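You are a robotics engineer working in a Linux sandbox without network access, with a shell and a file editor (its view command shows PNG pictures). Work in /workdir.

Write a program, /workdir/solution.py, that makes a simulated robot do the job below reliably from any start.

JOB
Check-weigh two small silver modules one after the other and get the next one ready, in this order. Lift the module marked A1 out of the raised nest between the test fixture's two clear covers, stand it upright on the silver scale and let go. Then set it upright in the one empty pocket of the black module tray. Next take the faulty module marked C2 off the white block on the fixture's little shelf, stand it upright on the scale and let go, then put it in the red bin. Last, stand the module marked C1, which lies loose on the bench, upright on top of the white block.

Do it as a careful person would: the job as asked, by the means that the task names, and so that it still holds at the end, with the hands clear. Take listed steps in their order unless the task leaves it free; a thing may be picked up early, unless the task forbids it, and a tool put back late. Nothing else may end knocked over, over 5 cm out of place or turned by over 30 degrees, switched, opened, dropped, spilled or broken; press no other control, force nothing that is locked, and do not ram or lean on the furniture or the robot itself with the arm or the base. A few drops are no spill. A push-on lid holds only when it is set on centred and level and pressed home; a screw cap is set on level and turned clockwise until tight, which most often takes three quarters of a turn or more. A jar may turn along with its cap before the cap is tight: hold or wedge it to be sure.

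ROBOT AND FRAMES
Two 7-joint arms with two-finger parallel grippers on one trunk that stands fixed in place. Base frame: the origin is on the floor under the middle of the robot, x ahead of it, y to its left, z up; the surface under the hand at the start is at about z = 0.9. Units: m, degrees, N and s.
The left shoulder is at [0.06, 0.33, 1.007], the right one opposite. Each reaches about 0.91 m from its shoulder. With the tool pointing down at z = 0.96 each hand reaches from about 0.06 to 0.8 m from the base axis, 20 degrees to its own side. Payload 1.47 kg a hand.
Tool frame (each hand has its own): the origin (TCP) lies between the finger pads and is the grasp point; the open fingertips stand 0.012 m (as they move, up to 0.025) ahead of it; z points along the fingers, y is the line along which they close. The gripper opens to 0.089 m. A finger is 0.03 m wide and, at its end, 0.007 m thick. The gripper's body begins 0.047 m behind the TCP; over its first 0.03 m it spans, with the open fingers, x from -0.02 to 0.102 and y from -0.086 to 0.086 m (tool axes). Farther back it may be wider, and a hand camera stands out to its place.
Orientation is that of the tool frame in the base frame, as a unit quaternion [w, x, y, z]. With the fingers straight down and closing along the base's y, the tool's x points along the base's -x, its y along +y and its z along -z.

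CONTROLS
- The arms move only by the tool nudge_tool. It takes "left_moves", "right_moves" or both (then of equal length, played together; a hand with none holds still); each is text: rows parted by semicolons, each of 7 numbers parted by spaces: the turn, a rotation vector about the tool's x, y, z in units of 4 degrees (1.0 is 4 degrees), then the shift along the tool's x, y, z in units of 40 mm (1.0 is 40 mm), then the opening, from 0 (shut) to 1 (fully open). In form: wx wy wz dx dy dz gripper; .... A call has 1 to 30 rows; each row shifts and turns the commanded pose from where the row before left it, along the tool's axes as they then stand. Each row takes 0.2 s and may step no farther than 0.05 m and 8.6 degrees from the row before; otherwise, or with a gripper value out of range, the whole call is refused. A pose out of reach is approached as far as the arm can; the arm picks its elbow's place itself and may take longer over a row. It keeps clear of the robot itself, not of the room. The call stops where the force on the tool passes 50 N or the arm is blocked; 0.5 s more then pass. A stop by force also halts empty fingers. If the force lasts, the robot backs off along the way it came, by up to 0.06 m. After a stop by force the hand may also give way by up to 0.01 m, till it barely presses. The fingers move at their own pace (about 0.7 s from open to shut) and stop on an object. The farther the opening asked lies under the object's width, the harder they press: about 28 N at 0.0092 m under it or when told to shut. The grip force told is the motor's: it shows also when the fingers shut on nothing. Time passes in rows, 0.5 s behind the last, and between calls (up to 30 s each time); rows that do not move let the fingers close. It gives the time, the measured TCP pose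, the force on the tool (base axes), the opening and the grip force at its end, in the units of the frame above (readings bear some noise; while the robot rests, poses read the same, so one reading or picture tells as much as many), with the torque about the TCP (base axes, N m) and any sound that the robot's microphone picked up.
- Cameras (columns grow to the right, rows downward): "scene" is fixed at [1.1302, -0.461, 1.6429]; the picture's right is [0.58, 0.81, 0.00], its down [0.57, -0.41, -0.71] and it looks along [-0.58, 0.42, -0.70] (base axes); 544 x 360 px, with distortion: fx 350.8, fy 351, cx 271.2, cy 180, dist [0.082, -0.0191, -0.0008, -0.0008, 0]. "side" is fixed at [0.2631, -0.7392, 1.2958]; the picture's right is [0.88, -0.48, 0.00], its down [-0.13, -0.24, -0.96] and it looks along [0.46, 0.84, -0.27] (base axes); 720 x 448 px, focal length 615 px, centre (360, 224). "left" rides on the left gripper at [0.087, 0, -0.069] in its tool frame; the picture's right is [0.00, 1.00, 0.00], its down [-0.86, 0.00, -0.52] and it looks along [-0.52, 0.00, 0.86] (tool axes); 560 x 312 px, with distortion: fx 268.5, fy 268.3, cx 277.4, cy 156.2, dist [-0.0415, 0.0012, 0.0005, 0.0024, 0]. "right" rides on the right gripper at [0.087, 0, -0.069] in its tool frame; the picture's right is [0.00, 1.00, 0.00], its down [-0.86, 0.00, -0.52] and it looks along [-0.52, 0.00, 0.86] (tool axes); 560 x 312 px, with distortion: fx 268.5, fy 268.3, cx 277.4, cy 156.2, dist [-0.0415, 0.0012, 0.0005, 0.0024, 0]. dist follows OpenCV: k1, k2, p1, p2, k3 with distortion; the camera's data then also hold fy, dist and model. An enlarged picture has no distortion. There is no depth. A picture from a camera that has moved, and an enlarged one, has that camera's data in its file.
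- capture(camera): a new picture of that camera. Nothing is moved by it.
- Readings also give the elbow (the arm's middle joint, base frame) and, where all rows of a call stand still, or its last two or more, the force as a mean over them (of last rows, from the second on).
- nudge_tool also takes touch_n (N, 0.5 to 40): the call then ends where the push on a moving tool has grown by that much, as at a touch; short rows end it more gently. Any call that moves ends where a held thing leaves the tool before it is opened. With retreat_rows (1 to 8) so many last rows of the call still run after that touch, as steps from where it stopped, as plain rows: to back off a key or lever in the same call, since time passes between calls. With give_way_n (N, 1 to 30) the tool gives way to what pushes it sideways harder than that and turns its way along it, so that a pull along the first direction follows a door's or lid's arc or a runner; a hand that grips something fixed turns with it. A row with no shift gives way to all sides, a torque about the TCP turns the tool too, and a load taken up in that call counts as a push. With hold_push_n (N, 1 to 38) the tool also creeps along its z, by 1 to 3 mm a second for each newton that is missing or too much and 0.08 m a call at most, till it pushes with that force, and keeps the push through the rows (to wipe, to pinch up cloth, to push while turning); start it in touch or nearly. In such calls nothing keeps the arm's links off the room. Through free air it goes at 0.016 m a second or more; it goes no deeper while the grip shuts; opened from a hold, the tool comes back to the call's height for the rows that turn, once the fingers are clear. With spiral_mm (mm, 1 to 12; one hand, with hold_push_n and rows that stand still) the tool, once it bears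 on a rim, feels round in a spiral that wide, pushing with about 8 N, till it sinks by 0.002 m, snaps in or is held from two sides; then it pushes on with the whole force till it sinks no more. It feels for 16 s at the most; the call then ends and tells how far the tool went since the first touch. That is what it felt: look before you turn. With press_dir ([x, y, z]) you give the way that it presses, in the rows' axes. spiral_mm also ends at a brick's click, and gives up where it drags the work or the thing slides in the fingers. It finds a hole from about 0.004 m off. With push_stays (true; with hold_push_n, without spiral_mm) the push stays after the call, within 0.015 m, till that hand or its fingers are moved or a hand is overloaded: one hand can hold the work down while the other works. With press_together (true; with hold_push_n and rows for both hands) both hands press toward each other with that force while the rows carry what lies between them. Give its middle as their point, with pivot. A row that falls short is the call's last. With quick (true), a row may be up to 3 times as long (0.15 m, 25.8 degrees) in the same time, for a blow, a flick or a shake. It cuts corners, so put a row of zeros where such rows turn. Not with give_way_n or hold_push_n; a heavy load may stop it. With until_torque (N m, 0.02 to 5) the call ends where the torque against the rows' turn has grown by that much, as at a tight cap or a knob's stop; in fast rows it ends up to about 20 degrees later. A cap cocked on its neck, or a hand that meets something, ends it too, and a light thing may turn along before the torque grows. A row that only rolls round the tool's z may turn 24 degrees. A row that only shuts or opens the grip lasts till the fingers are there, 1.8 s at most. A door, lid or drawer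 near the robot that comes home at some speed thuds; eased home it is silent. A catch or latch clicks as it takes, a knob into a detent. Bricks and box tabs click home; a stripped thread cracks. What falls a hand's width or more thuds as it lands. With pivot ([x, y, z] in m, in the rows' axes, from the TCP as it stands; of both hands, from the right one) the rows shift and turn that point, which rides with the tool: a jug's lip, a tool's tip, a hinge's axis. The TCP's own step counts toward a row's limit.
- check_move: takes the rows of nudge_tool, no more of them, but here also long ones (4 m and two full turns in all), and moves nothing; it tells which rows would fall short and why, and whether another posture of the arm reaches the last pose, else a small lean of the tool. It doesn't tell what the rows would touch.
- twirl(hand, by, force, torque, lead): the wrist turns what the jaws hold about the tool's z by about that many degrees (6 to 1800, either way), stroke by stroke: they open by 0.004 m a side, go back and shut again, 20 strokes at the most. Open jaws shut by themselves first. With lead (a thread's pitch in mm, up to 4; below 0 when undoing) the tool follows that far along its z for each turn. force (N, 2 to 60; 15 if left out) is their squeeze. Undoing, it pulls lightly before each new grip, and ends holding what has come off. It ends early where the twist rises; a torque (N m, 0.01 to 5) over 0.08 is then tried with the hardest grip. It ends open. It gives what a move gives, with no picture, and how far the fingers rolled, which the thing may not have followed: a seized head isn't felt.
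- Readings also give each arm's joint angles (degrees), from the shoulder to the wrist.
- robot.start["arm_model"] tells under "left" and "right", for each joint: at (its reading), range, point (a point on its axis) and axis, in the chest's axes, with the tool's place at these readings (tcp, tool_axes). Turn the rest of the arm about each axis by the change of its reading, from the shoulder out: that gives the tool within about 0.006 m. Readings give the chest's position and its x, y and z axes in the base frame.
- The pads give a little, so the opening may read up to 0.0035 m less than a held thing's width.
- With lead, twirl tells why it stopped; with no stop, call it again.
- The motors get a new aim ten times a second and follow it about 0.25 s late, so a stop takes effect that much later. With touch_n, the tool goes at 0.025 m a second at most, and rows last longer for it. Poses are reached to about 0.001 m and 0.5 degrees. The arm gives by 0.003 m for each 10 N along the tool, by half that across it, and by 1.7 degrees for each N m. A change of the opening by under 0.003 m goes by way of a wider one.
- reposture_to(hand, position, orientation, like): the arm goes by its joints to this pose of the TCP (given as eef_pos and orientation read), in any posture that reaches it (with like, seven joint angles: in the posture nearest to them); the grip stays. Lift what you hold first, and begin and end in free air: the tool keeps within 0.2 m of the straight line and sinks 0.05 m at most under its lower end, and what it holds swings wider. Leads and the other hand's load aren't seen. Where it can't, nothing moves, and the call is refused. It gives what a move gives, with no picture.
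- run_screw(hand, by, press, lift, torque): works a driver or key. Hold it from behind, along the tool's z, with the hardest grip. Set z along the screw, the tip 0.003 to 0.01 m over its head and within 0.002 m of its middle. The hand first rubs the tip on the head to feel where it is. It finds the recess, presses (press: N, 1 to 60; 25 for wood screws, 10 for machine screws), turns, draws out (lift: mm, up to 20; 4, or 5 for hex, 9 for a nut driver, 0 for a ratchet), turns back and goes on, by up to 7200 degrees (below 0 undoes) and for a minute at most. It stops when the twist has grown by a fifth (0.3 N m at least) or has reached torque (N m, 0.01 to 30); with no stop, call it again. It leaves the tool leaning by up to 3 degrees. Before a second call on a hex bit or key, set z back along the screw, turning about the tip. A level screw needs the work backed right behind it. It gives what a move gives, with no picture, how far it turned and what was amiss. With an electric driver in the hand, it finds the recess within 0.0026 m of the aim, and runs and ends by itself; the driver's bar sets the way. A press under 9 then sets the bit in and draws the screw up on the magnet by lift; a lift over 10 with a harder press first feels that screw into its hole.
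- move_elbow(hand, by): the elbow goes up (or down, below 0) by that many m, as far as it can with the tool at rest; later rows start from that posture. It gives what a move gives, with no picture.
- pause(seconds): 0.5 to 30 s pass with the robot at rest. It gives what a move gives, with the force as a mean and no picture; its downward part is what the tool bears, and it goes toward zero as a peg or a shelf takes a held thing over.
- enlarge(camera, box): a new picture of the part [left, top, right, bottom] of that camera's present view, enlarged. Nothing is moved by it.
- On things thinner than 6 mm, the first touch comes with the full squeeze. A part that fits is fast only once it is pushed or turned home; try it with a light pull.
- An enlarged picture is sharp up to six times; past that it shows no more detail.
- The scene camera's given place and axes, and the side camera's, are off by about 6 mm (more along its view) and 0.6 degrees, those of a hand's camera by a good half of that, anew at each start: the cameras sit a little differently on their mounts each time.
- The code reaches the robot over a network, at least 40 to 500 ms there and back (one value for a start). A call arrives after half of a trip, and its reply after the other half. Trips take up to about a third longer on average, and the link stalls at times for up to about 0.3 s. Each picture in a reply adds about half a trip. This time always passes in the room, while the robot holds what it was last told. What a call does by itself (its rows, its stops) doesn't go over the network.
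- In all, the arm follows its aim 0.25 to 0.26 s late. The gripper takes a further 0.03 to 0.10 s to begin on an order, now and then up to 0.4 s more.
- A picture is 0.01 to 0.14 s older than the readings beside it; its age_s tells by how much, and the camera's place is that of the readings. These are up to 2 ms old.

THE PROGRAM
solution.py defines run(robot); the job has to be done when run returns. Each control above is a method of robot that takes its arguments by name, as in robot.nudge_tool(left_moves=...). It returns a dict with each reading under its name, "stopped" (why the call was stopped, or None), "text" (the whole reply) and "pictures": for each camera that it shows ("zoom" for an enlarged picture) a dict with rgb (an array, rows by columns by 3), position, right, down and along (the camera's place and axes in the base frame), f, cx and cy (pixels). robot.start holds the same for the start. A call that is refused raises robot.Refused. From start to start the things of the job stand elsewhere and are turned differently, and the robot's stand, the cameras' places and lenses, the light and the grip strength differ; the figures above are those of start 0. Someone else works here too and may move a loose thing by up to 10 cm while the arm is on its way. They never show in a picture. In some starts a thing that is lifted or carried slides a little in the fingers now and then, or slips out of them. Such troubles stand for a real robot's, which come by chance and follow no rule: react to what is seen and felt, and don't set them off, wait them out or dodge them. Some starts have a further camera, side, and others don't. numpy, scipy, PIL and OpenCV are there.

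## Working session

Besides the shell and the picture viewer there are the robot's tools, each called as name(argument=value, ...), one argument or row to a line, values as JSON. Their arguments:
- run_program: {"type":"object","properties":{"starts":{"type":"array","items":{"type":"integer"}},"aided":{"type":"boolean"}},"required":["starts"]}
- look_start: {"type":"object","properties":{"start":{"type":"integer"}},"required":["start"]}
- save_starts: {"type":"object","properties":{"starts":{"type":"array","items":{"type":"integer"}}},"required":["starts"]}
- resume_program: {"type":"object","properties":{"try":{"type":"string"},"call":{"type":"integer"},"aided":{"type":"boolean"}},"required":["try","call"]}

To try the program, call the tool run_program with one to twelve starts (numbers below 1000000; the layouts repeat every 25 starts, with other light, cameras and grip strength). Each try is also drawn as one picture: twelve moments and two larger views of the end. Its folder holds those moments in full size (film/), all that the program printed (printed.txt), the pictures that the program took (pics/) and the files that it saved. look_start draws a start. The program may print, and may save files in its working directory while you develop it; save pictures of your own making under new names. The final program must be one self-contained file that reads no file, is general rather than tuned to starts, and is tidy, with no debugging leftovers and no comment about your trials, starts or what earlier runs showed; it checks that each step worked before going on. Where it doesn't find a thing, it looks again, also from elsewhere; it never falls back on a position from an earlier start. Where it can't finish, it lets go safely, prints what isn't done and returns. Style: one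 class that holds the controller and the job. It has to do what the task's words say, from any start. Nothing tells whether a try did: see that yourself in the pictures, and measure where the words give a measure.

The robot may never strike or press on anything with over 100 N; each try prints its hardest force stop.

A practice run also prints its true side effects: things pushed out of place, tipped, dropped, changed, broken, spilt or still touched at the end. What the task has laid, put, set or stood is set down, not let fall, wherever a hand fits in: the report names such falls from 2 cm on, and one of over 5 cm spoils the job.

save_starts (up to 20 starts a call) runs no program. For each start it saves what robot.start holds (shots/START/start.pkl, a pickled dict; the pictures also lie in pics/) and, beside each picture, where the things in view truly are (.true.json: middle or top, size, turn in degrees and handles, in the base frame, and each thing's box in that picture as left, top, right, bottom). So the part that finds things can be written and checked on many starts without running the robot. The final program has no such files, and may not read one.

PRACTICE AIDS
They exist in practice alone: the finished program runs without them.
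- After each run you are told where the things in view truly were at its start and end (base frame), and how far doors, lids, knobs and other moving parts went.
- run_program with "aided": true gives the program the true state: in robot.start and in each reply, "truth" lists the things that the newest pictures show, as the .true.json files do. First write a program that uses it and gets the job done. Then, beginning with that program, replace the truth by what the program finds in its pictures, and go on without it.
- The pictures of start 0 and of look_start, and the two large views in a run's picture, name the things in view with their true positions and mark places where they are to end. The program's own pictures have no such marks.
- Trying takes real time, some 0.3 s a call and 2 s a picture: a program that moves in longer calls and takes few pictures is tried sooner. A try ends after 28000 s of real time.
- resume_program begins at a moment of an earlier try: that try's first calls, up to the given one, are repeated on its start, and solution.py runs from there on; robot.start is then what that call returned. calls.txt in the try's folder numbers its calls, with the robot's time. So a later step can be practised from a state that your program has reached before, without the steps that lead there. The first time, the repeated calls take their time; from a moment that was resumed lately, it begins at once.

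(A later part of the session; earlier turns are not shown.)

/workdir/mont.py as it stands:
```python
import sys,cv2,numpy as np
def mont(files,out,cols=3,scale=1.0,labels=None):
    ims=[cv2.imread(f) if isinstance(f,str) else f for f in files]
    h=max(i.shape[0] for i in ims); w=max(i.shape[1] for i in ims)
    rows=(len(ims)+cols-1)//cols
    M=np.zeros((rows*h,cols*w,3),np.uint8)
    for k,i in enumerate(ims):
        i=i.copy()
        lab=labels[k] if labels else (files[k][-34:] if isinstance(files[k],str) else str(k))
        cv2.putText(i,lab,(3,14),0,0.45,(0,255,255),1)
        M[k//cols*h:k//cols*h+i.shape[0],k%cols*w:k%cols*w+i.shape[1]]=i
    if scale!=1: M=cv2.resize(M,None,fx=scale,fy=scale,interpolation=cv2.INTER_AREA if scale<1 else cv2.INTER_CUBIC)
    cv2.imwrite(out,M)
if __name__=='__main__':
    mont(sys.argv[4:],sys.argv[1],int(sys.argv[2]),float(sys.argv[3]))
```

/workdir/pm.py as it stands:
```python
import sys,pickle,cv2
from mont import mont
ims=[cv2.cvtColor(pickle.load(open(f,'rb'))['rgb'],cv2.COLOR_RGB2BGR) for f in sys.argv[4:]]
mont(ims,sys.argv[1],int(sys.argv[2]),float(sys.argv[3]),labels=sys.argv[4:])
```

run_program(
  starts=[0,2,3,4,5,17],
  aided=true,
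)

```text
start 0: the program crashed; ended at 113 s after 72 calls; force stops 0; side effects: none; picture: runs/007_start0/film.png
truly, at the start (base frame, m): small silver module middle [0.898, -0.229, 0.96], turned 90.0 degrees; bench scale pan top [0.588, -0.05, 0.919], turned -90.0 degrees; corner tray pocket top [0.71, 0.118, 0.904], turned -90.0 degrees; small silver module middle [0.699, -0.079, 0.987], turned 90.0 degrees; red reject bin top [0.422, 0.347, 0.902], turned -91.0 degrees; small silver module middle [0.634, -0.23, 0.915], turned 82.0 degrees; white setting block middle [0.699, -0.079, 0.964], turned 90.0 degrees; bench scale tare button middle [0.484, -0.105, 0.919], slid to -0.0 (shut 0.0, open 0.002); bench scale middle [0.57, -0.05, 0.91], turned -90.0 degrees; red reject bin middle [0.422, 0.347, 0.927], turned -91.0 degrees
truly, at the end (base frame, m): small silver module middle [0.71, 0.118, 0.918], turned 90.0 degrees; bench scale pan top [0.588, -0.05, 0.919], turned -90.0 degrees; corner tray pocket top [0.71, 0.118, 0.904], turned -90.0 degrees; small silver module middle [0.579, -0.05, 0.933], turned 90.0 degrees; small silver module middle [0.634, -0.23, 0.915], turned 82.0 degrees; white setting block middle [0.699, -0.079, 0.964], turned 90.0 degrees; red reject bin middle [0.422, 0.347, 0.927], turned -91.0 degrees
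truly, parts that move: bench scale tare button slides from 0 (shut) to 2 (open) mm: -0 at the start, -0 to -0 on the way, -0 at the end; right clamp lever turns from 0 (shut) to 59 (open) degrees: -0 at the start, -0 to -0 on the way, -0 at the end; right clamp bar turns from -3 (shut) to 90 (open) degrees: -1 at the start, -1 to -1 on the way, -1 at the end; insulation test cover turns from 0 (shut) to 100 (open) degrees: -0 at the start, -0 to -0 on the way, -0 at the end; red emergency stop slides from 0 (shut) to 8 (open) mm: 0 at the start, 0 to 0 on the way, 0 at the end; programming cover turns from 0 (shut) to 100 (open) degrees: -0 at the start, -0 to -0 on the way, -0 at the end; test probe slides from 0 (shut) to 12 (open) mm: -0 at the start, -0 to -0 on the way, -0 at the end; programming pin bed slides from 0 (shut) to 2 (open) mm: -0 at the start, -0 to -0 on the way, -0 at the end
.0263 27.7 t 36.8 [10 50 -3 56 -6 31 12]
   IN A1s_carry [-5.6  0.1 22.6] [0.577, -0.049, 1.04] 91.0 3 op 0.0263 28.1 t 41.2 [ 44  -3 -10 120 -46  34  67]
   IN A1s_low [-7.8  0.4 24.1] [0.578, -0.051, 0.938] 90.0 2 op 0.0253 27.9 t 43.5 [ 42   5 -10 125 -64  23  86]
   IN A1s_after [-41.6   1.   59.9] [0.578, -0.05, 0.933] 90.0 1 op 0.0361 0.0 t 49.3 [ 42   1  -9 124 -54  27  76]
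PARK right [39.9, -56.3, -25.6, 118.0, -29.4, 89.2, 13.8]
TRANSFER A1t left [ 0.578 -0.05   0.933] 90.0 1 -> [0.71  0.118 0.904] tilt 12 False
   IN A1t_lift [ 8.1  0.2 24.6] [0.575, -0.051, 0.962] 90.0 1 op 0.0251 28.1 t 66.4 [ -3  38  62  83 -45  73  62]
   IN A1t_carry [ 8.2  0.2 25.4] [0.707, 0.12, 1.035] 90.0 2 op 0.0249 28.0 t 70.4 [-12  43  60  60 -43  84  37]
   IN A1t_low [ 8.3  0.5 25.8] [0.708, 0.118, 0.925] 90.0 2 op 0.0249 28.1 t 72.9 [-18  46  58  77 -47  69  43]
   IN A1t_after [-0.8 -0.5 73.7] [0.71, 0.118, 0.918] 90.0 0 op 0.0363 0.1 t 79.0 [-15  44  58  71 -44  74  40]
PARK left [-123.3, 64.1, 153.4, 117.3, -40.3, 98.4, 25.0]
TRANSFER C2s right [ 0.699 -0.079  0.987] 90.0 0 -> [ 0.578 -0.05   0.919] tilt 12 False
   IN C2s_lift [ 9.2 -0.4 21.1] [0.698, -0.079, 1.015] 90.0 0 op 0.0247 28.1 t 96.3 [ 39  35 -25  64  10  73  17]
   IN C2s_carry [ 9.1 -0.2 20.7] [0.577, -0.05, 1.043] 91.0 0 op 0.0247 27.7 t 99.4 [ 53  12 -24  91  -1  68  29]
   IN C2s_low [ 9.7 -0.3 20.9] [0.578, -0.051, 0.939] 90.0 0 op 0.0247 28.1 t 101.8 [ 55  15 -26 105   0  51  30]
   IN C2s_after [ 0.5 -0.1 68.9] [0.579, -0.05, 0.933] 90.0 1 op 0.0364 0.0 t 107.5 [ 54  13 -26 100   0  58  30]
PARK right [42.7, -57.1, -25.0, 117.6, -30.8, 91.2, 16.8]
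Traceback (most recent call last):
  File "solution.py", line 160, in run
    if not b.transfer(h,i,d,tag,zc,lo): print('GIVEUP'); return
           ~~~~~~~~~~^^^^^^^^^^^^^^^^^
  File "solution.py", line 108, in transfer
    D,dyaw=dst()
           ~~~^^
  File "solution.py", line 157, in <lambda>
    bin_=lambda:(np.array(b.get('red reject bin','top')['top']),0)
                          ~~~~~^^^^^^^^^^^^^^^^^^^^^^^^
  File "solution.py", line 93, in get
    def get(s,n,k): return [t for t in s.T if t['name']==n and k in t][0]
                           ~~~~~~~~~~~~~~~~~~~~~~~~~~~~~~~~~~~~~~~~~~~^^^
IndexError: list index out of range

start 2: the program ran to its end; ended at 42 s after 28 calls; force stops 0; side effects: module tipped; picture: runs/007_start2/film.png
truly, at the start (base frame, m): small silver module middle [0.848, -0.279, 0.96], turned 90.0 degrees; bench scale pan top [0.528, -0.1, 0.918], turned -90.0 degrees; corner tray pocket top [0.65, 0.068, 0.904], turned -90.0 degrees; small silver module middle [0.649, -0.129, 0.987], turned 90.0 degrees; red reject bin top [0.436, 0.179, 0.902], turned 104.0 degrees; small silver module middle [0.576, -0.284, 0.914], turned -64.0 degrees; white setting block middle [0.649, -0.129, 0.964], turned 90.0 degrees; red reject bin middle [0.436, 0.179, 0.927], turned 104.0 degrees; bench scale tare button middle [0.424, -0.155, 0.919], slid to -0.0 (shut 0.0, open 0.002); bench scale middle [0.51, -0.1, 0.909], turned -90.0 degrees; small silver module middle [0.65, 0.123, 0.918], turned -88.0 degrees; small silver module middle [0.65, 0.178, 0.918], turned -90.0 degrees; small silver module middle [0.65, 0.233, 0.918], turned -92.0 degrees; black module tray middle [0.68, 0.15, 0.906], turned -90.0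 degrees; small silver module middle [0.71, 0.123, 0.918], turned -89.0 degrees; small silver module middle [0.71, 0.068, 0.918], turned -87.0 degrees
truly, at the end (base frame, m): small silver module middle [0.785, -0.268, 0.964], turned 61.0 degrees; bench scale pan top [0.528, -0.1, 0.918], turned -90.0 degrees; corner tray pocket top [0.65, 0.068, 0.904], turned -90.0 degrees; small silver module middle [0.649, -0.129, 0.987], turned 90.0 degrees; red reject bin top [0.436, 0.179, 0.902], turned 104.0 degrees; small silver module middle [0.576, -0.284, 0.914], turned -64.0 degrees; white setting block middle [0.649, -0.129, 0.964], turned 90.0 degrees; green earth wire middle [0.882, -0.316, 0.958]; insulation test cover middle [0.835, -0.176, 0.932], turned to -0.0 degrees (shut 0.0, open 100.0); programming cover middle [0.837, -0.382, 0.933], turned to -0.0 degrees (shut 0.0, open 100.0); insulation test pin bed middle [0.835, -0.182, 0.911], slid to -0.0 (shut 0.0, open 0.002); test probe middle [0.925, -0.279, 0.941], slid to -0.0 (shut 0.0, open 0.012); small flanged bush middle [0.795, -0.455, 0.915], turned 90.0 degrees; right clamp lever middle [0.765, -0.03, 0.957], turned to -0.0 degrees (shut 0.0, open 59.0); right clamp bar middle [0.765, -0.054, 0.917], turned to -1.0 degrees (shut -3.0, open 90.0); small white cube middle [0.69, -0.478, 0.909], turned 94.0 degrees
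truly, parts that move: bench scale tare button slides from 0 (shut) to 2 (open) mm: -0 at the start, -0 to -0 on the way, -0 at the end; right clamp lever turns from 0 (shut) to 59 (open) degrees: -0 at the start, -0 to -0 on the way, -0 at the end; right clamp bar turns from -3 (shut) to 90 (open) degrees: -1 at the start, -1 to -1 on the way, -1 at the end; insulation test cover turns from 0 (shut) to 100 (open) degrees: -0 at the start, -0 to -0 on the way, -0 at the end; red emergency stop slides from 0 (shut) to 8 (open) mm: 0 at the start, 0 to 0 on the way, 0 at the end; white reset key slides from 0 (shut) to 4 (open) mm: -0 at the start, -0 to -0 on the way, -0 at the end; programming cover turns from 0 (shut) to 100 (open) degrees: -0 at the start, -0 to -0 on the way, -0 at the end; test probe slides from 0 (shut) to 12 (open) mm: -0 at the start, -0 to -0 on the way, -0 at the end
TRANSFER A1s right [ 0.848 -0.279  0.96 ] 90.0 0 -> [ 0.518 -0.1    0.918] tilt 35 False
   IN A1s_lift [-2.7  0.5 26.3] [0.848, -0.278, 0.991] 90.0 0 op 0.0249 27.9 t 36.5 [ 14  39 -14  69   9  38   0]
move right [ 0.5059 -0.1     1.06  ] err [ 304.6 -174.3    1.8] 1.0 stop stopped in row 2 (right hand): the held thing left the tool; the commanded pose is now the measured one F [-0.5, 2.2, 1.4] op 0.0 20.9 j [ 15  32 -14  73   8  40   0] t 39.1 []
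   IN A1s_carry [-77.7  -6.   64.7] [0.785, -0.268, 0.964] 61.0 139 op 0.0 20.9 t 39.1 [ 15  32 -14  73   8  40   0]
   LOST {'name': 'small silver module', 'centre': [0.785, -0.268, 0.964], 'size': [0.032, 0.04, 0.028], 'yaw': 61.0, 'tilt': 139, 'foot_top_z': [0.937, 0.992]} clock: 39.1
left_eef_pos: [0.3595, 0.4209, 1.2193]
left_orientation: [0.003, 0.976, 0.0, 0.22]
left_contact_force: [0.3, 0.0, -0.1]
left_wrist_torque: [-0.04, -0.03, 0.01]
left_opening: 0.0889
left_gr
GIVEUP

start 3: the program ran to its end; ended at 180 s after 110 calls; force stops 0; side effects: spare module tipped; picture: runs/007_start3/film.png
truly, at the start (base frame, m): small silver module middle [0.848, -0.229, 0.96], turned 90.0 degrees; bench scale pan top [0.504, -0.05, 0.918], turned -90.0 degrees; corner tray pocket top [0.626, 0.118, 0.904], turned -90.0 degrees; small silver module middle [0.649, -0.079, 0.987], turned 90.0 degrees; red reject bin top [0.403, 0.14, 0.902], turned 86.0 degrees; small silver module middle [0.577, -0.201, 0.914], turned 43.0 degrees; white setting block middle [0.649, -0.079, 0.964], turned 90.0 degrees; bench scale tare button middle [0.4, -0.105, 0.919], slid to -0.0 (shut 0.0, open 0.002); red reject bin middle [0.403, 0.14, 0.927], turned 86.0 degrees; bench scale middle [0.486, -0.05, 0.909], turned -90.0 degrees; small silver module middle [0.626, 0.173, 0.918], turned -88.0 degrees; small silver module middle [0.626, 0.228, 0.918], turned -90.0 degrees; small silver module middle [0.626, 0.283, 0.918], turned -92.0 degrees; black module tray middle [0.656, 0.2, 0.906], turned -90.0 degrees; small silver module middle [0.686, 0.118, 0.918], turned -87.0 degrees
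truly, at the end (base frame, m): small silver module middle [0.626, 0.118, 0.918], turned 90.0 degrees; bench scale pan top [0.504, -0.05, 0.918], turned -90.0 degrees; corner tray pocket top [0.626, 0.118, 0.904], turned -90.0 degrees; small silver module middle [0.403, 0.14, 0.918], turned 90.0 degrees; red reject bin top [0.403, 0.14, 0.902], turned 86.0 degrees; small silver module middle [0.643, -0.253, 0.918], turned -115.0 degrees; white setting block middle [0.649, -0.079, 0.964], turned 90.0 degrees; small white cube middle [0.69, -0.428, 0.909], turned 94.0 degrees; bench scale middle [0.486, -0.05, 0.909], turned -90.0 degrees; bench scale tare button middle [0.4, -0.105, 0.919], slid to -0.0 (shut 0.0, open 0.002); programming cover middle [0.837, -0.332, 0.933], turned to -0.0 degrees (shut 0.0, open 100.0); small flanged bush middle [0.795, -0.405, 0.915], turned 90.0 degrees; insulation test cover middle [0.835, -0.126, 0.932], turned to -0.0 degrees (shut 0.0, open 100.0); green earth wire middle [0.882, -0.266, 0.958]; white spacer middle [0.788, -0.433, 0.905], turned 98.0 degrees; right clamp bar middle [0.765, -0.004, 0.917], turned to -1.0 degrees (shut -3.0, open 90.0)
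truly, parts that move: bench scale tare button slides from 0 (shut) to 2 (open) mm: -0 at the start, -0 to -0 on the way, -0 at the end; right clamp lever turns from 0 (shut) to 59 (open) degrees: -0 at the start, -0 to -0 on the way, -0 at the end; right clamp bar turns from -3 (shut) to 90 (open) degrees: -1 at the start, -1 to -1 on the way, -1 at the end; insulation test cover turns from 0 (shut) to 100 (open) degrees: -0 at the start, -0 to -0 on the way, -0 at the end; red emergency stop slides from 0 (shut) to 8 (open) mm: 0 at the start, 0 to 0 on the way, 0 at the end; programming cover turns from 0 (shut) to 100 (open) degrees: -0 at the start, -0 to -0 on the way, -0 at the end; test probe slides from 0 (shut) to 12 (open) mm: -0 at the start, -0 to -0 on the way, -0 at the end; left clamp lever turns from 0 (shut) to 59 (open) degrees: -0 at the start, -0 to -0 on the way, -0 at the end
038] 90.0 2 op 0.0248 27.8 t 80.4 [-27  24  63  87 -29  72  39]
   IN A1t_low [ 9.5 -0.1 25.2] [0.626, 0.117, 0.925] 90.0 2 op 0.0248 27.9 t 83.2 [-27  28  59 101 -35  57  44]
   IN A1t_after [ 0.   0.2 74.3] [0.626, 0.118, 0.918] 90.0 0 op 0.0363 0.1 t 89.7 [-27  25  60  97 -31  62  41]
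PARK left [-38.8, -44.7, 6.7, 119.3, 18.4, 84.0, -31.5]
TRANSFER C2s right [ 0.649 -0.079  0.987] 90.0 0 -> [ 0.494 -0.05   0.918] tilt 12 False
   IN C2s_lift [ 9.   0.1 20.7] [0.649, -0.079, 1.016] 90.0 0 op 0.0251 28.5 t 108.1 [ 37  22 -15  81   0  66  24]
   IN C2s_carry [ 9.2 -0.3 20.6] [0.494, -0.049, 1.041] 90.0 0 op 0.0251 28.2 t 111.9 [ 46  -3  -9 108  -8  65  40]
   IN C2s_low [ 8.9  0.1 20.5] [0.493, -0.051, 0.939] 90.0 0 op 0.0251 27.8 t 114.7 [ 45   0  -8 121  -9  49  42]
   IN C2s_after [ 0.3 -0.5 69.4] [0.494, -0.05, 0.932] 90.0 0 op 0.0366 0.1 t 121.4 [ 44  -2  -8 116  -9  56  41]
PARK right [34.2, -54.6, -23.8, 118.7, -25.8, 87.5, 10.9]
TRANSFER C2b left [ 0.494 -0.05   0.932] 90.0 0 -> [0.403 0.14  0.902] tilt 12 False
   IN C2b_lift [ 8.4  0.4 20.6] [0.493, -0.05, 0.961] 90.0 0 op 0.0249 28.0 t 140.2 [-70 -48  92 100  45  70  14]
   IN C2b_carry [ 8.7  0.8 20. ] [0.403, 0.139, 1.042] 90.0 0 op 0.0249 28.0 t 144.6 [-38 -51  49 128  36  79  -2]
   IN C2b_low [ 8.4  0.4 20.6] [0.402, 0.139, 0.923] 90.0 3 op 0.0249 27.6 t 147.4 [-36 -50  61 144  46  61  -4]
   IN C2b_after [-0.4  0.7 66.4] [0.403, 0.14, 0.918] 90.0 0 op 0.0366 0.0 t 153.4 [-36 -52  56 139  41  68  -2]
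PARK left [-38.3, -44.8, 6.5, 119.6, 18.0, 83.7, -31.4]
TRANSFER C1b right [ 0.577 -0.201  0.914] 43.0 0 -> [ 0.649 -0.079  0.973] tilt 12 False
   IN C1b_lift [ 9.6 -0.4 20.6] [0.577, -0.201, 0.943] 43.0 1 op 0.0248 27.4 t 172.0 [ 36   8 -18 110 -10  58  71]
move right [ 0.6355 -0.079   1.06  ] err [ -88.6 -111.4   -1.2] 46.9 stop stopped in row 1 (right hand): the held thing left the tool; the commanded pose is now the measured one F [-0.1, 0.4, -0.8] op 0.0003 20.7 j [ 37   1 -16 102 -11  72  70] t 175.2 []
   IN C1b_carry [ 80.1 -27.1 160.7] [0.643, -0.253, 0.918] -115.0 124 op 0.0003 20.7 t 175.2 [ 37   1 -16 102 -11  72  70]
   LOST {'name': 'small silver module', 'centre': [0.643, -0.253, 0.918], 'size': [0.032, 0.04, 0.028], 'yaw': -115.0, 'tilt': 124, 'foot_top_z': [0.897, 0.939]} clock: 175.2
left_eef_pos: [0.3601, 0.4207, 1.2183]
left_orientation: [0.001, 0.976, 0.001, 0.217]
left_contact_force: [-0.1, 0.3, -1.1]
left_wrist_torque: [-0.01, 0.0, 0.0]
left_opening: 0.0366
left_
GIVEUP

start 4: the program ran to its end; ended at 158 s after 112 calls; force stops 0; side effects: none; picture: runs/007_start4/film.png
truly, at the start (base frame, m): small silver module middle [0.848, -0.279, 0.96], turned 90.0 degrees; bench scale pan top [0.523, -0.1, 0.918], turned -90.0 degrees; corner tray pocket top [0.645, 0.067, 0.904], turned -90.0 degrees; small silver module middle [0.649, -0.13, 0.987], turned 90.0 degrees; red reject bin top [0.434, 0.315, 0.902], turned 22.0 degrees; small silver module middle [0.555, -0.27, 0.914], turned 90.0 degrees; white setting block middle [0.649, -0.13, 0.964], turned 90.0 degrees; red reject bin middle [0.434, 0.315, 0.927], turned 22.0 degrees; bench scale middle [0.505, -0.1, 0.909], turned -90.0 degrees; small silver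 module middle [0.645, 0.123, 0.918], turned -88.0 degrees; small silver module middle [0.645, 0.178, 0.918], turned -90.0 degrees; bench scale tare button middle [0.419, -0.155, 0.919], slid to -0.0 (shut 0.0, open 0.002); small silver module middle [0.645, 0.233, 0.918], turned -92.0 degrees; black module tray middle [0.675, 0.15, 0.906], turned -90.0 degrees; small silver module middle [0.705, 0.123, 0.918], turned -89.0 degrees; small silver module middle [0.705, 0.178, 0.918], turned -91.0 degrees
truly, at the end (base frame, m): small silver module middle [0.646, 0.068, 0.918], turned 90.0 degrees; bench scale pan top [0.523, -0.1, 0.918], turned -90.0 degrees; corner tray pocket top [0.645, 0.068, 0.904], turned -90.0 degrees; small silver module middle [0.434, 0.315, 0.918], turned 89.0 degrees; red reject bin top [0.434, 0.315, 0.902], turned 22.0 degrees; small silver module middle [0.649, -0.13, 0.987], turned 90.0 degrees; white setting block middle [0.649, -0.13, 0.964], turned 90.0 degrees; red reject bin middle [0.434, 0.315, 0.927], turned 22.0 degrees; bench scale tare button middle [0.419, -0.155, 0.919], slid to -0.0 (shut 0.0, open 0.002); green circuit board middle [0.661, 0.531, 0.91], turned 93.0 degrees
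truly, parts that move: bench scale tare button slides from 0 (shut) to 2 (open) mm: -0 at the start, -0 to -0 on the way, -0 at the end; right clamp lever turns from 0 (shut) to 59 (open) degrees: -0 at the start, -0 to -0 on the way, -0 at the end; right clamp bar turns from -3 (shut) to 90 (open) degrees: -1 at the start, -1 to -1 on the way, -1 at the end; insulation test cover turns from 0 (shut) to 100 (open) degrees: -0 at the start, -0 to -0 on the way, -0 at the end; red emergency stop slides from 0 (shut) to 8 (open) mm: 0 at the start, 0 to 0 on the way, 0 at the end; white reset key slides from 0 (shut) to 4 (open) mm: -0 at the start, -0 to -0 on the way, -0 at the end; programming cover turns from 0 (shut) to 100 (open) degrees: -0 at the start, -0 to -0 on the way, -0 at the end; test probe slides from 0 (shut) to 12 (open) mm: -0 at the start, -0 to -0 on the way, -0 at the end
 0.0356 0.0 t 47.1 [ 29 -13   3 136 -34  31  56]
PARK right [29.3, -53.1, -22.3, 118.9, -22.8, 86.2, 8.3]
TRANSFER A1t left [ 0.513 -0.1    0.932] 90.0 0 -> [0.645 0.067 0.904] tilt 12 False
   IN A1t_lift [10.9 -0.  25.9] [0.514, -0.101, 0.96] 90.0 1 op 0.0249 27.8 t 62.9 [  7  32  54  86 -38  70  67]
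   IN A1t_carry [10.3  0.5 26.4] [0.645, 0.067, 1.037] 90.0 1 op 0.0249 28.2 t 66.5 [-11  31  55  75 -33  78  42]
   IN A1t_low [10.3  0.  26.5] [0.647, 0.067, 0.925] 90.0 1 op 0.0249 27.9 t 68.8 [-13  33  51  90 -36  61  47]
   IN A1t_after [ 0.4 -2.5 73.6] [0.646, 0.068, 0.918] 90.0 0 op 0.0365 0.0 t 74.0 [-13  32  53  86 -35  66  45]
PARK left [-34.7, -44.5, 5.0, 119.0, 15.7, 83.6, -29.2]
TRANSFER C2s right [ 0.649 -0.13   0.987] 90.0 0 -> [ 0.513 -0.1    0.918] tilt 12 False
   IN C2s_lift [ 9.4 -0.5 18.7] [0.649, -0.13, 1.019] 90.0 1 op 0.0246 27.2 t 90.0 [ 32  17 -14  88   0  64  19]
   IN C2s_carry [ 9.6 -0.3 18.5] [0.513, -0.101, 1.043] 90.0 1 op 0.0246 28.1 t 92.7 [ 39  -5  -9 111  -8  64  33]
   IN C2s_low [ 9.4  0.5 18. ] [0.512, -0.101, 0.943] 90.0 0 op 0.0246 28.1 t 94.9 [ 38  -2  -8 123  -8  48  34]
   IN C2s_after [-1.4  0.6 69.5] [0.512, -0.1, 0.932] 90.0 0 op 0.0366 0.1 t 101.2 [ 38  -4  -8 119  -8  55  34]
PARK right [27.9, -52.2, -22.2, 118.9, -21.7, 85.6, 6.7]
TRANSFER C2b left [ 0.512 -0.1    0.932] 90.0 0 -> [0.434 0.315 0.902] tilt 12 False
   IN C2b_lift [10.   0.4 19.9] [0.512, -0.101, 0.962] 90.0 1 op 0.0253 28.3 t 116.8 [-80 -48 102  87  43  72  21]
   IN C2b_carry [ 9.7 -0.1 20.1] [0.435, 0.314, 1.041] 89.0 0 op 0.0253 28.2 t 121.5 [-44 -42  34 134  27  72 -21]
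   IN C2b_low [10.2  0.4 20.2] [0.434, 0.315, 0.924] 89.0 0 op 0.0253 27.8 t 123.8 [-42 -38  42 150  33  52 -23]
   IN C2b_after [ 0.4  0.3 67.8] [0.434, 0.315, 0.918] 89.0 0 op 0.0363 0.0 t 129.3 [-42 -40  38 145  30  60 -22]
PARK left [-43.3, -45.3, 8.9, 119.2, 20.9, 84.7, -34.3]
TRANSFER C1b right [ 0.555 -0.27   0.914] 90.0 0 -> [ 0.649 -0.13   0.973] tilt 12 False
   IN C1b_lift [ 8.1  0.7 20.7] [0.554, -0.271, 0.943] 90.0 0 op 0.0246 27.8 t 142.6 [ 37  -5 -29 126  -6  46  12]
   IN C1b_carry [ 8.3 -0.4 20.6] [0.647, -0.13, 1.042] 90.0 1 op 0.0246 27.5 t 146.2 [ 40  18 -24  84   4  68  17]
   IN C1b_low [ 7.9 -0.2 20.3] [0.648, -0.13, 0.994] 90.0 0 op 0.0246 27.2 t 147.8 [ 41  19 -24  90   4  61  17]
   IN C1b_after [-2.4 -0.2 68.7] [0.649, -0.13, 0.987] 90.0 0 op 0.0367 0.0 t 153.5 [ 40  18 -24  84   4  68  17]
PARK right [31.4, -53.7, -23.3, 119.0, -23.8, 86.3, 9.0]

start 5: the program ran to its end; ended at 159 s after 112 calls; force stops 0; side effects: none; picture: runs/007_start5/film.png
truly, at the start (base frame, m): small silver module middle [0.898, -0.229, 0.96], turned 90.0 degrees; bench scale pan top [0.564, -0.05, 0.918], turned -90.0 degrees; corner tray pocket top [0.686, 0.117, 0.904], turned -90.0 degrees; small silver module middle [0.699, -0.08, 0.987], turned 90.0 degrees; red reject bin top [0.367, 0.158, 0.902], turned 5.0 degrees; small silver module middle [0.596, -0.22, 0.914], turned 90.0 degrees; white setting block middle [0.699, -0.08, 0.964], turned 90.0 degrees; red reject bin middle [0.367, 0.158, 0.927], turned 5.0 degrees; bench scale tare button middle [0.46, -0.105, 0.919], slid to -0.0 (shut 0.0, open 0.002); bench scale middle [0.546, -0.05, 0.909], turned -90.0 degrees; small silver module middle [0.686, 0.173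, 0.918], turned -88.0 degrees
truly, at the end (base frame, m): small silver module middle [0.686, 0.116, 0.918], turned 90.0 degrees; bench scale pan top [0.564, -0.05, 0.918], turned -90.0 degrees; corner tray pocket top [0.686, 0.117, 0.904], turned -90.0 degrees; small silver module middle [0.368, 0.158, 0.918], turned 90.0 degrees; red reject bin top [0.367, 0.158, 0.902], turned 5.0 degrees; small silver module middle [0.699, -0.08, 0.987], turned 90.0 degrees; white setting block middle [0.699, -0.08, 0.964], turned 90.0 degrees; red reject bin middle [0.367, 0.158, 0.927], turned 5.0 degrees; bench scale tare button middle [0.46, -0.105, 0.919], slid to -0.0 (shut 0.0, open 0.002)
truly, parts that move: bench scale tare button slides from 0 (shut) to 2 (open) mm: -0 at the start, -0 to -0 on the way, -0 at the end; right clamp lever turns from 0 (shut) to 59 (open) degrees: -0 at the start, -0 to -0 on the way, -0 at the end; right clamp bar turns from -3 (shut) to 90 (open) degrees: -1 at the start, -1 to -1 on the way, -1 at the end; insulation test cover turns from 0 (shut) to 100 (open) degrees: -0 at the start, -0 to -0 on the way, -0 at the end; red emergency stop slides from 0 (shut) to 8 (open) mm: 0 at the start, 0 to 0 on the way, 0 at the end; programming cover turns from 0 (shut) to 100 (open) degrees: -0 at the start, -0 to -0 on the way, -0 at the end; test probe slides from 0 (shut) to 12 (open) mm: -0 at the start, -0 to -0 on the way, -0 at the end; left clamp lever turns from 0 (shut) to 59 (open) degrees: -0 at the start, -0 to -0 on the way, -0 at the end
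57  28  79]
PARK right [42.3, -57.3, -25.5, 117.7, -31.0, 90.7, 16.1]
TRANSFER A1t left [ 0.554 -0.05   0.932] 90.0 0 -> [0.686 0.117 0.904] tilt 12 False
   IN A1t_lift [10.8  0.5 26.2] [0.556, -0.05, 0.962] 90.0 0 op 0.0247 28.1 t 63.5 [ -6  34  62  88 -41  70  63]
   IN A1t_carry [ 9.5  0.6 26.8] [0.685, 0.117, 1.036] 90.0 3 op 0.0247 27.7 t 67.2 [-16  38  60  69 -39  81  38]
   IN A1t_low [10.4  0.1 27.4] [0.685, 0.118, 0.921] 90.0 3 op 0.0247 28.0 t 69.4 [-22  42  60  85 -45  66  44]
   IN A1t_after [-0.3  0.9 74.4] [0.686, 0.116, 0.918] 90.0 0 op 0.0362 0.0 t 74.3 [-20  39  60  80 -42  71  42]
PARK left [-119.8, 64.8, 153.4, 115.8, -42.1, 100.8, 26.8]
TRANSFER C2s right [ 0.699 -0.08   0.987] 90.0 0 -> [ 0.554 -0.05   0.918] tilt 12 False
   IN C2s_lift [11.3 -0.5 22.3] [0.701, -0.079, 1.015] 90.0 0 op 0.0246 27.8 t 90.0 [ 41  36 -28  63  12  73  17]
   IN C2s_carry [11.  -0.2 21.9] [0.555, -0.048, 1.041] 90.0 0 op 0.0246 28.0 t 93.0 [ 58   7 -27  97  -3  66  32]
   IN C2s_low [11.7  0.4 23.1] [0.558, -0.05, 0.938] 90.0 2 op 0.0246 28.0 t 95.2 [ 57  11 -26 110  -2  50  33]
   IN C2s_after [ 2.4 -0.3 69. ] [0.557, -0.05, 0.932] 90.0 0 op 0.0365 0.1 t 100.6 [ 56   8 -25 105  -3  57  33]
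PARK right [43.5, -58.4, -25.9, 118.5, -31.8, 91.1, 16.9]
TRANSFER C2b left [ 0.557 -0.05   0.932] 90.0 0 -> [0.367 0.158 0.902] tilt 12 False
   IN C2b_lift [ 8.9 -0.1 21.1] [0.556, -0.05, 0.961] 90.0 1 op 0.0249 27.4 t 116.4 [-112  -24  146   90    7   60   35]
   IN C2b_carry [ 8.8 -0.2 20.8] [0.366, 0.159, 1.04] 90.0 0 op 0.0249 27.9 t 120.3 [-112   41  156  136  -26   75   54]
   IN C2b_low [ 9.  -0.1 20.3] [0.368, 0.158, 0.923] 90.0 1 op 0.0249 28.0 t 122.7 [-113   36  149  152  -31   55   57]
   IN C2b_after [ 0.8  0.4 66.9] [0.368, 0.158, 0.918] 90.0 0 op 0.0362 0.1 t 128.1 [-112   40  152  147  -30   63   56]
PARK left [-119.5, 64.4, 152.8, 115.7, -42.1, 100.5, 26.7]
TRANSFER C1b right [ 0.596 -0.22   0.914] 90.0 0 -> [ 0.699 -0.08   0.973] tilt 12 False
   IN C1b_lift [10.2  0.3 20.6] [0.597, -0.219, 0.943] 90.0 0 op 0.0246 27.7 t 142.7 [ 61   7 -49 116   4  48  10]
   IN C1b_carry [10.5 -0.4 20.2] [0.698, -0.079, 1.044] 90.0 0 op 0.0246 27.7 t 146.3 [ 47  39 -43  58  23  80  12]
   IN C1b_low [10.1 -0.  20.2] [0.699, -0.08, 0.995] 90.0 0 op 0.0246 28.2 t 147.9 [ 50  38 -42  68  23  71  11]
   IN C1b_after [-0.2  0.4 68.4] [0.699, -0.08, 0.987] 90.0 0 op 0.0362 0.1 t 153.8 [ 47  39 -41  59  22  78  12]
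PARK right [48.9, -59.6, -26.9, 117.2, -35.0, 93.7, 19.1]

start 17: the program ran to its end; ended at 169 s after 112 calls; force stops 0; side effects: none; picture: runs/007_start17/film.png
truly, at the start (base frame, m): small silver module middle [0.848, -0.029, 0.96], turned 90.0 degrees; bench scale pan top [0.525, 0.15, 0.918], turned -90.0 degrees; corner tray pocket top [0.647, 0.317, 0.904], turned -90.0 degrees; small silver module middle [0.649, 0.12, 0.987], turned 90.0 degrees; red reject bin top [0.368, 0.542, 0.902], turned 112.0 degrees; small silver module middle [0.578, -0.017, 0.915], turned -49.0 degrees; white setting block middle [0.649, 0.12, 0.964], turned 90.0 degrees; bench scale tare button middle [0.421, 0.095, 0.919], slid to -0.0 (shut 0.0, open 0.002); bench scale middle [0.507, 0.15, 0.909], turned -90.0 degrees; red reject bin middle [0.368, 0.542, 0.927], turned 112.0 degrees
truly, at the end (base frame, m): small silver module middle [0.647, 0.319, 0.918], turned 90.0 degrees; bench scale pan top [0.525, 0.15, 0.918], turned -90.0 degrees; corner tray pocket top [0.647, 0.317, 0.904], turned -90.0 degrees; small silver module middle [0.367, 0.543, 0.918], turned 90.0 degrees; red reject bin top [0.368, 0.542, 0.902], turned 112.0 degrees; small silver module middle [0.647, 0.119, 0.987], turned -90.0 degrees; white setting block middle [0.649, 0.12, 0.964], turned 90.0 degrees; red reject bin middle [0.368, 0.542, 0.927], turned 112.0 degrees; small silver module middle [0.647, 0.427, 0.918], turned -90.0 degrees; small silver module middle [0.647, 0.372, 0.918], turned -88.0 degrees; small silver module middle [0.647, 0.482, 0.918], turned -92.0 degrees; bench scale middle [0.507, 0.15, 0.909], turned -90.0 degrees; black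 module tray middle [0.677, 0.4, 0.906], turned -90.0 degrees; bench scale tare button middle [0.421, 0.095, 0.919], slid to -0.0 (shut 0.0, open 0.002)
truly, parts that move: bench scale tare button slides from 0 (shut) to 2 (open) mm: -0 at the start, -0 to -0 on the way, -0 at the end; programming cover turns from 0 (shut) to 100 (open) degrees: -0 at the start, -0 to -0 on the way, -0 at the end; left clamp lever turns from 0 (shut) to 59 (open) degrees: -0 at the start, -0 to -0 on the way, -0 at the end; right clamp lever turns from 0 (shut) to 59 (open) degrees: -0 at the start, -0 to -0 on the way, -0 at the end; right clamp bar turns from -3 (shut) to 90 (open) degrees: -1 at the start, -1 to -1 on the way, -1 at the end; red emergency stop slides from 0 (shut) to 8 (open) mm: 0 at the start, 0 to 0 on the way, 0 at the end; insulation test cover turns from 0 (shut) to 100 (open) degrees: -0 at the start, -0 to -0 on the way, -0 at the end; test probe slides from 0 (shut) to 12 (open) mm: -0 at the start, -0 to -0 on the way, -0 at the end
1.0 0 op 0.0361 0.0 t 49.4 [ 34  21  28  98 -66  54  95]
PARK right [26.6, -52.1, -22.2, 119.1, -21.0, 84.7, 5.7]
TRANSFER A1t left [0.509 0.152 0.932] 91.0 0 -> [0.647 0.317 0.904] tilt 12 False
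   IN A1t_lift [ 8.5 -0.1 25.4] [0.509, 0.152, 0.962] 91.0 0 op 0.0247 28.1 t 65.7 [ 10  -8  14 126  -4  52  27]
   IN A1t_carry [ 8.7 -0.6 25.4] [0.647, 0.315, 1.038] 90.0 0 op 0.0247 28.1 t 69.3 [ 0  8  2 95 -1 65  2]
   IN A1t_low [ 8.6  0.  25.4] [0.647, 0.321, 0.925] 90.0 0 op 0.0247 28.1 t 71.8 [  0  12   1 109   0  47   1]
   IN A1t_after [-0.7 -2.6 72.3] [0.647, 0.319, 0.918] 90.0 0 op 0.0365 0.1 t 78.0 [  0  10   1 104  -1  54   2]
PARK left [-5.0, -45.4, -9.1, 119.9, -1.5, 80.5, -12.8]
TRANSFER C2s right [0.649 0.12  0.987] 90.0 0 -> [0.515 0.15  0.918] tilt 25 False
   IN C2s_lift [12.4  0.4 28.9] [0.655, 0.118, 1.015] 89.0 0 op 0.0252 28.1 t 94.9 [ 39  39   8  57 -24  66  50]
   IN C2s_carry [12.1  0.  29.6] [0.516, 0.149, 1.04] 90.0 3 op 0.0247 27.7 t 97.9 [ 47  22  10  79 -26  67  64]
   IN C2s_low [11.6  0.5 28.9] [0.522, 0.151, 0.935] 90.0 3 op 0.0247 28.0 t 100.3 [ 46  25   8  91 -30  52  70]
   IN C2s_after [-5.8  0.1 73.9] [0.521, 0.151, 0.932] 90.0 0 op 0.0364 0.1 t 105.2 [ 46  23   9  86 -28  58  67]
PARK right [33.1, -54.4, -23.1, 119.5, -25.1, 86.8, 10.8]
TRANSFER C2b left [0.521 0.151 0.932] 90.0 0 -> [0.368 0.542 0.902] tilt 12 False
   IN C2b_lift [ 8.5  0.  20.7] [0.519, 0.15, 0.961] 90.0 0 op 0.0251 28.2 t 121.9 [ -6  -7  29 125  -2  50  24]
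   IN C2b_carry [ 9.  -0.2 20.4] [0.364, 0.538, 1.037] 90.0 1 op 0.0251 27.6 t 126.8 [-19 -33 -17 134  -3  68 -33]
   IN C2b_low [ 8.4  0.5 21.3] [0.37, 0.545, 0.924] 90.0 0 op 0.0251 27.8 t 129.2 [-18 -27 -20 148  -2  48 -36]
   IN C2b_after [-3.1 -1.  65.8] [0.367, 0.543, 0.918] 90.0 0 op 0.0364 0.1 t 135.1 [-18 -30 -19 144  -3  55 -34]
PARK left [-15.6, -44.2, -4.5, 119.8, 5.2, 80.7, -19.2]
TRANSFER C1b right [ 0.578 -0.017  0.915] -49.0 3 -> [0.649 0.12  0.973] tilt 26 True
   IN C1b_lift [-14.1  -0.2  16.9] [0.578, -0.018, 0.941] -49.0 2 op 0.0249 27.6 t 151.1 [ 30  11   0 114   9  30 -18]
   IN C1b_carry [-13.1  -0.3  15.3] [0.647, 0.119, 1.039] -90.0 2 op 0.0249 28.3 t 155.0 [ 46  46 -10  44 -10  71  42]
   IN C1b_low [-13.5  -0.1  16.7] [0.649, 0.121, 0.993] -91.0 2 op 0.0249 28.2 t 156.8 [ 47  44 -10  54 -11  63  45]
   IN C1b_after [-34.6   0.6  60.1] [0.647, 0.119, 0.987] -90.0 0 op 0.0364 0.0 t 162.8 [ 46  46 -10  44 -10  70  42]
PARK right [36.5, -55.0, -24.2, 118.2, -27.1, 88.5, 12.3]
```

```bash
cd /workdir; grep -h MOVED runs/007_*/printed.txt; grep -h A1s_ runs/007_start{0,3,4,5,17}/printed.txt | cut -c1-150; python3 pm.py v/a.png 2 1.3 runs/007_start2/*lost*.pkl runs/007_start3/*lost*.pkl; tail -8 runs/007_start2/calls.txt
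```

```text
   MOVED ('small silver module', 0) [ 0.494 -0.049  0.932] -> [0.464 0.006 0.932] 91.0 0 at A1t_pre [ 0.4794 -0.0483  0.9941]
   IN A1s_lift [-6.1 -0.2 23.3] [0.899, -0.228, 0.991] 91.0 3 op 0.0263 27.7 t 36.8 [10 50 -3 56 -6 31 12]
   IN A1s_carry [-5.6  0.1 22.6] [0.577, -0.049, 1.04] 91.0 3 op 0.0263 28.1 t 41.2 [ 44  -3 -10 120 -46  34  67]
   IN A1s_low [-7.8  0.4 24.1] [0.578, -0.051, 0.938] 90.0 2 op 0.0253 27.9 t 43.5 [ 42   5 -10 125 -64  23  86]
   IN A1s_after [-41.6   1.   59.9] [0.578, -0.05, 0.933] 90.0 1 op 0.0361 0.0 t 49.3 [ 42   1  -9 124 -54  27  76]
   IN A1s_lift [-3.2  0.1 26.7] [0.848, -0.229, 0.989] 90.0 1 op 0.0246 27.8 t 40.4 [11 40 -4 67 -3 38 10]
   IN A1s_carry [-3.2  0.1 26.1] [0.495, -0.049, 1.036] 90.0 1 op 0.0246 27.5 t 45.5 [ 35 -13   6 127 -31  43  59]
   IN A1s_low [-2.7  0.2 25.3] [0.493, -0.05, 0.941] 90.0 0 op 0.0246 27.6 t 48.0 [ 31  -7   7 135 -42  30  72]
   IN A1s_after [-31.6  -1.2  67.8] [0.494, -0.049, 0.932] 90.0 0 op 0.0357 0.0 t 55.2 [ 32 -11   7 132 -36  35  65]
   IN A1s_lift [-3.2  0.3 25. ] [0.848, -0.279, 0.991] 90.0 0 op 0.0248 27.9 t 34.9 [ 7 39 -4 69  1 37  4]
   IN A1s_carry [-2.8  0.3 26. ] [0.514, -0.1, 1.036] 90.0 0 op 0.0248 27.7 t 39.2 [ 32 -16   2 130 -30  40  52]
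   IN A1s_low [-3.3 -0.3 25.2] [0.512, -0.1, 0.94] 90.0 0 op 0.0248 28.4 t 41.2 [ 27 -10   4 139 -42  25  65]
   IN A1s_after [-32.   -0.1  66.8] [0.513, -0.1, 0.932] 90.0 0 op 0.0356 0.0 t 47.1 [ 29 -13   3 136 -34  31  56]
   IN A1s_lift [-5.9  0.  22. ] [0.897, -0.229, 0.992] 90.0 1 op 0.0268 28.1 t 35.7 [11 50 -6 57 -4 31 12]
   IN A1s_carry [-7.1  0.5 23.9] [0.554, -0.052, 1.038] 90.0 2 op 0.0247 28.0 t 40.0 [ 46  -7 -11 124 -48  34  69]
   IN A1s_low [-6.9 -0.1 24.1] [0.554, -0.051, 0.939] 90.0 2 op 0.0247 27.7 t 42.2 [ 43   1 -10 129 -64  25  88]
   IN A1s_after [-42.1  -1.1  60. ] [0.554, -0.05, 0.932] 90.0 0 op 0.036 0.0 t 47.6 [ 44  -3  -9 128 -57  28  79]
   IN A1s_lift [-10.7  -0.   23.9] [0.845, -0.026, 0.987] 91.0 0 op 0.025 28.1 t 36.8 [ 14  53  21  52 -51  40  50]
   IN A1s_carry [-10.2  -0.   24.1] [0.519, 0.148, 1.031] 90.0 1 op 0.025 28.2 t 41.3 [ 34  18  27  94 -60  57  88]
   IN A1s_low [-11.2   0.1  25. ] [0.509, 0.15, 0.938] 90.0 2 op 0.0248 28.0 t 43.5 [ 36  23  24 101 -69  52 101]
   IN A1s_after [-48.1  -2.1  52.4] [0.509, 0.152, 0.932] 91.0 0 op 0.0361 0.0 t 49.4 [ 34  21  28  98 -66  54  95]
21 36.7 s capture
22 38.1 s nudge_tool
23 39.1 s nudge_tool
24 39.3 s capture
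25 39.6 s capture
26 41.3 s nudge_tool
27 41.5 s capture
28 41.8 s enlarge
```

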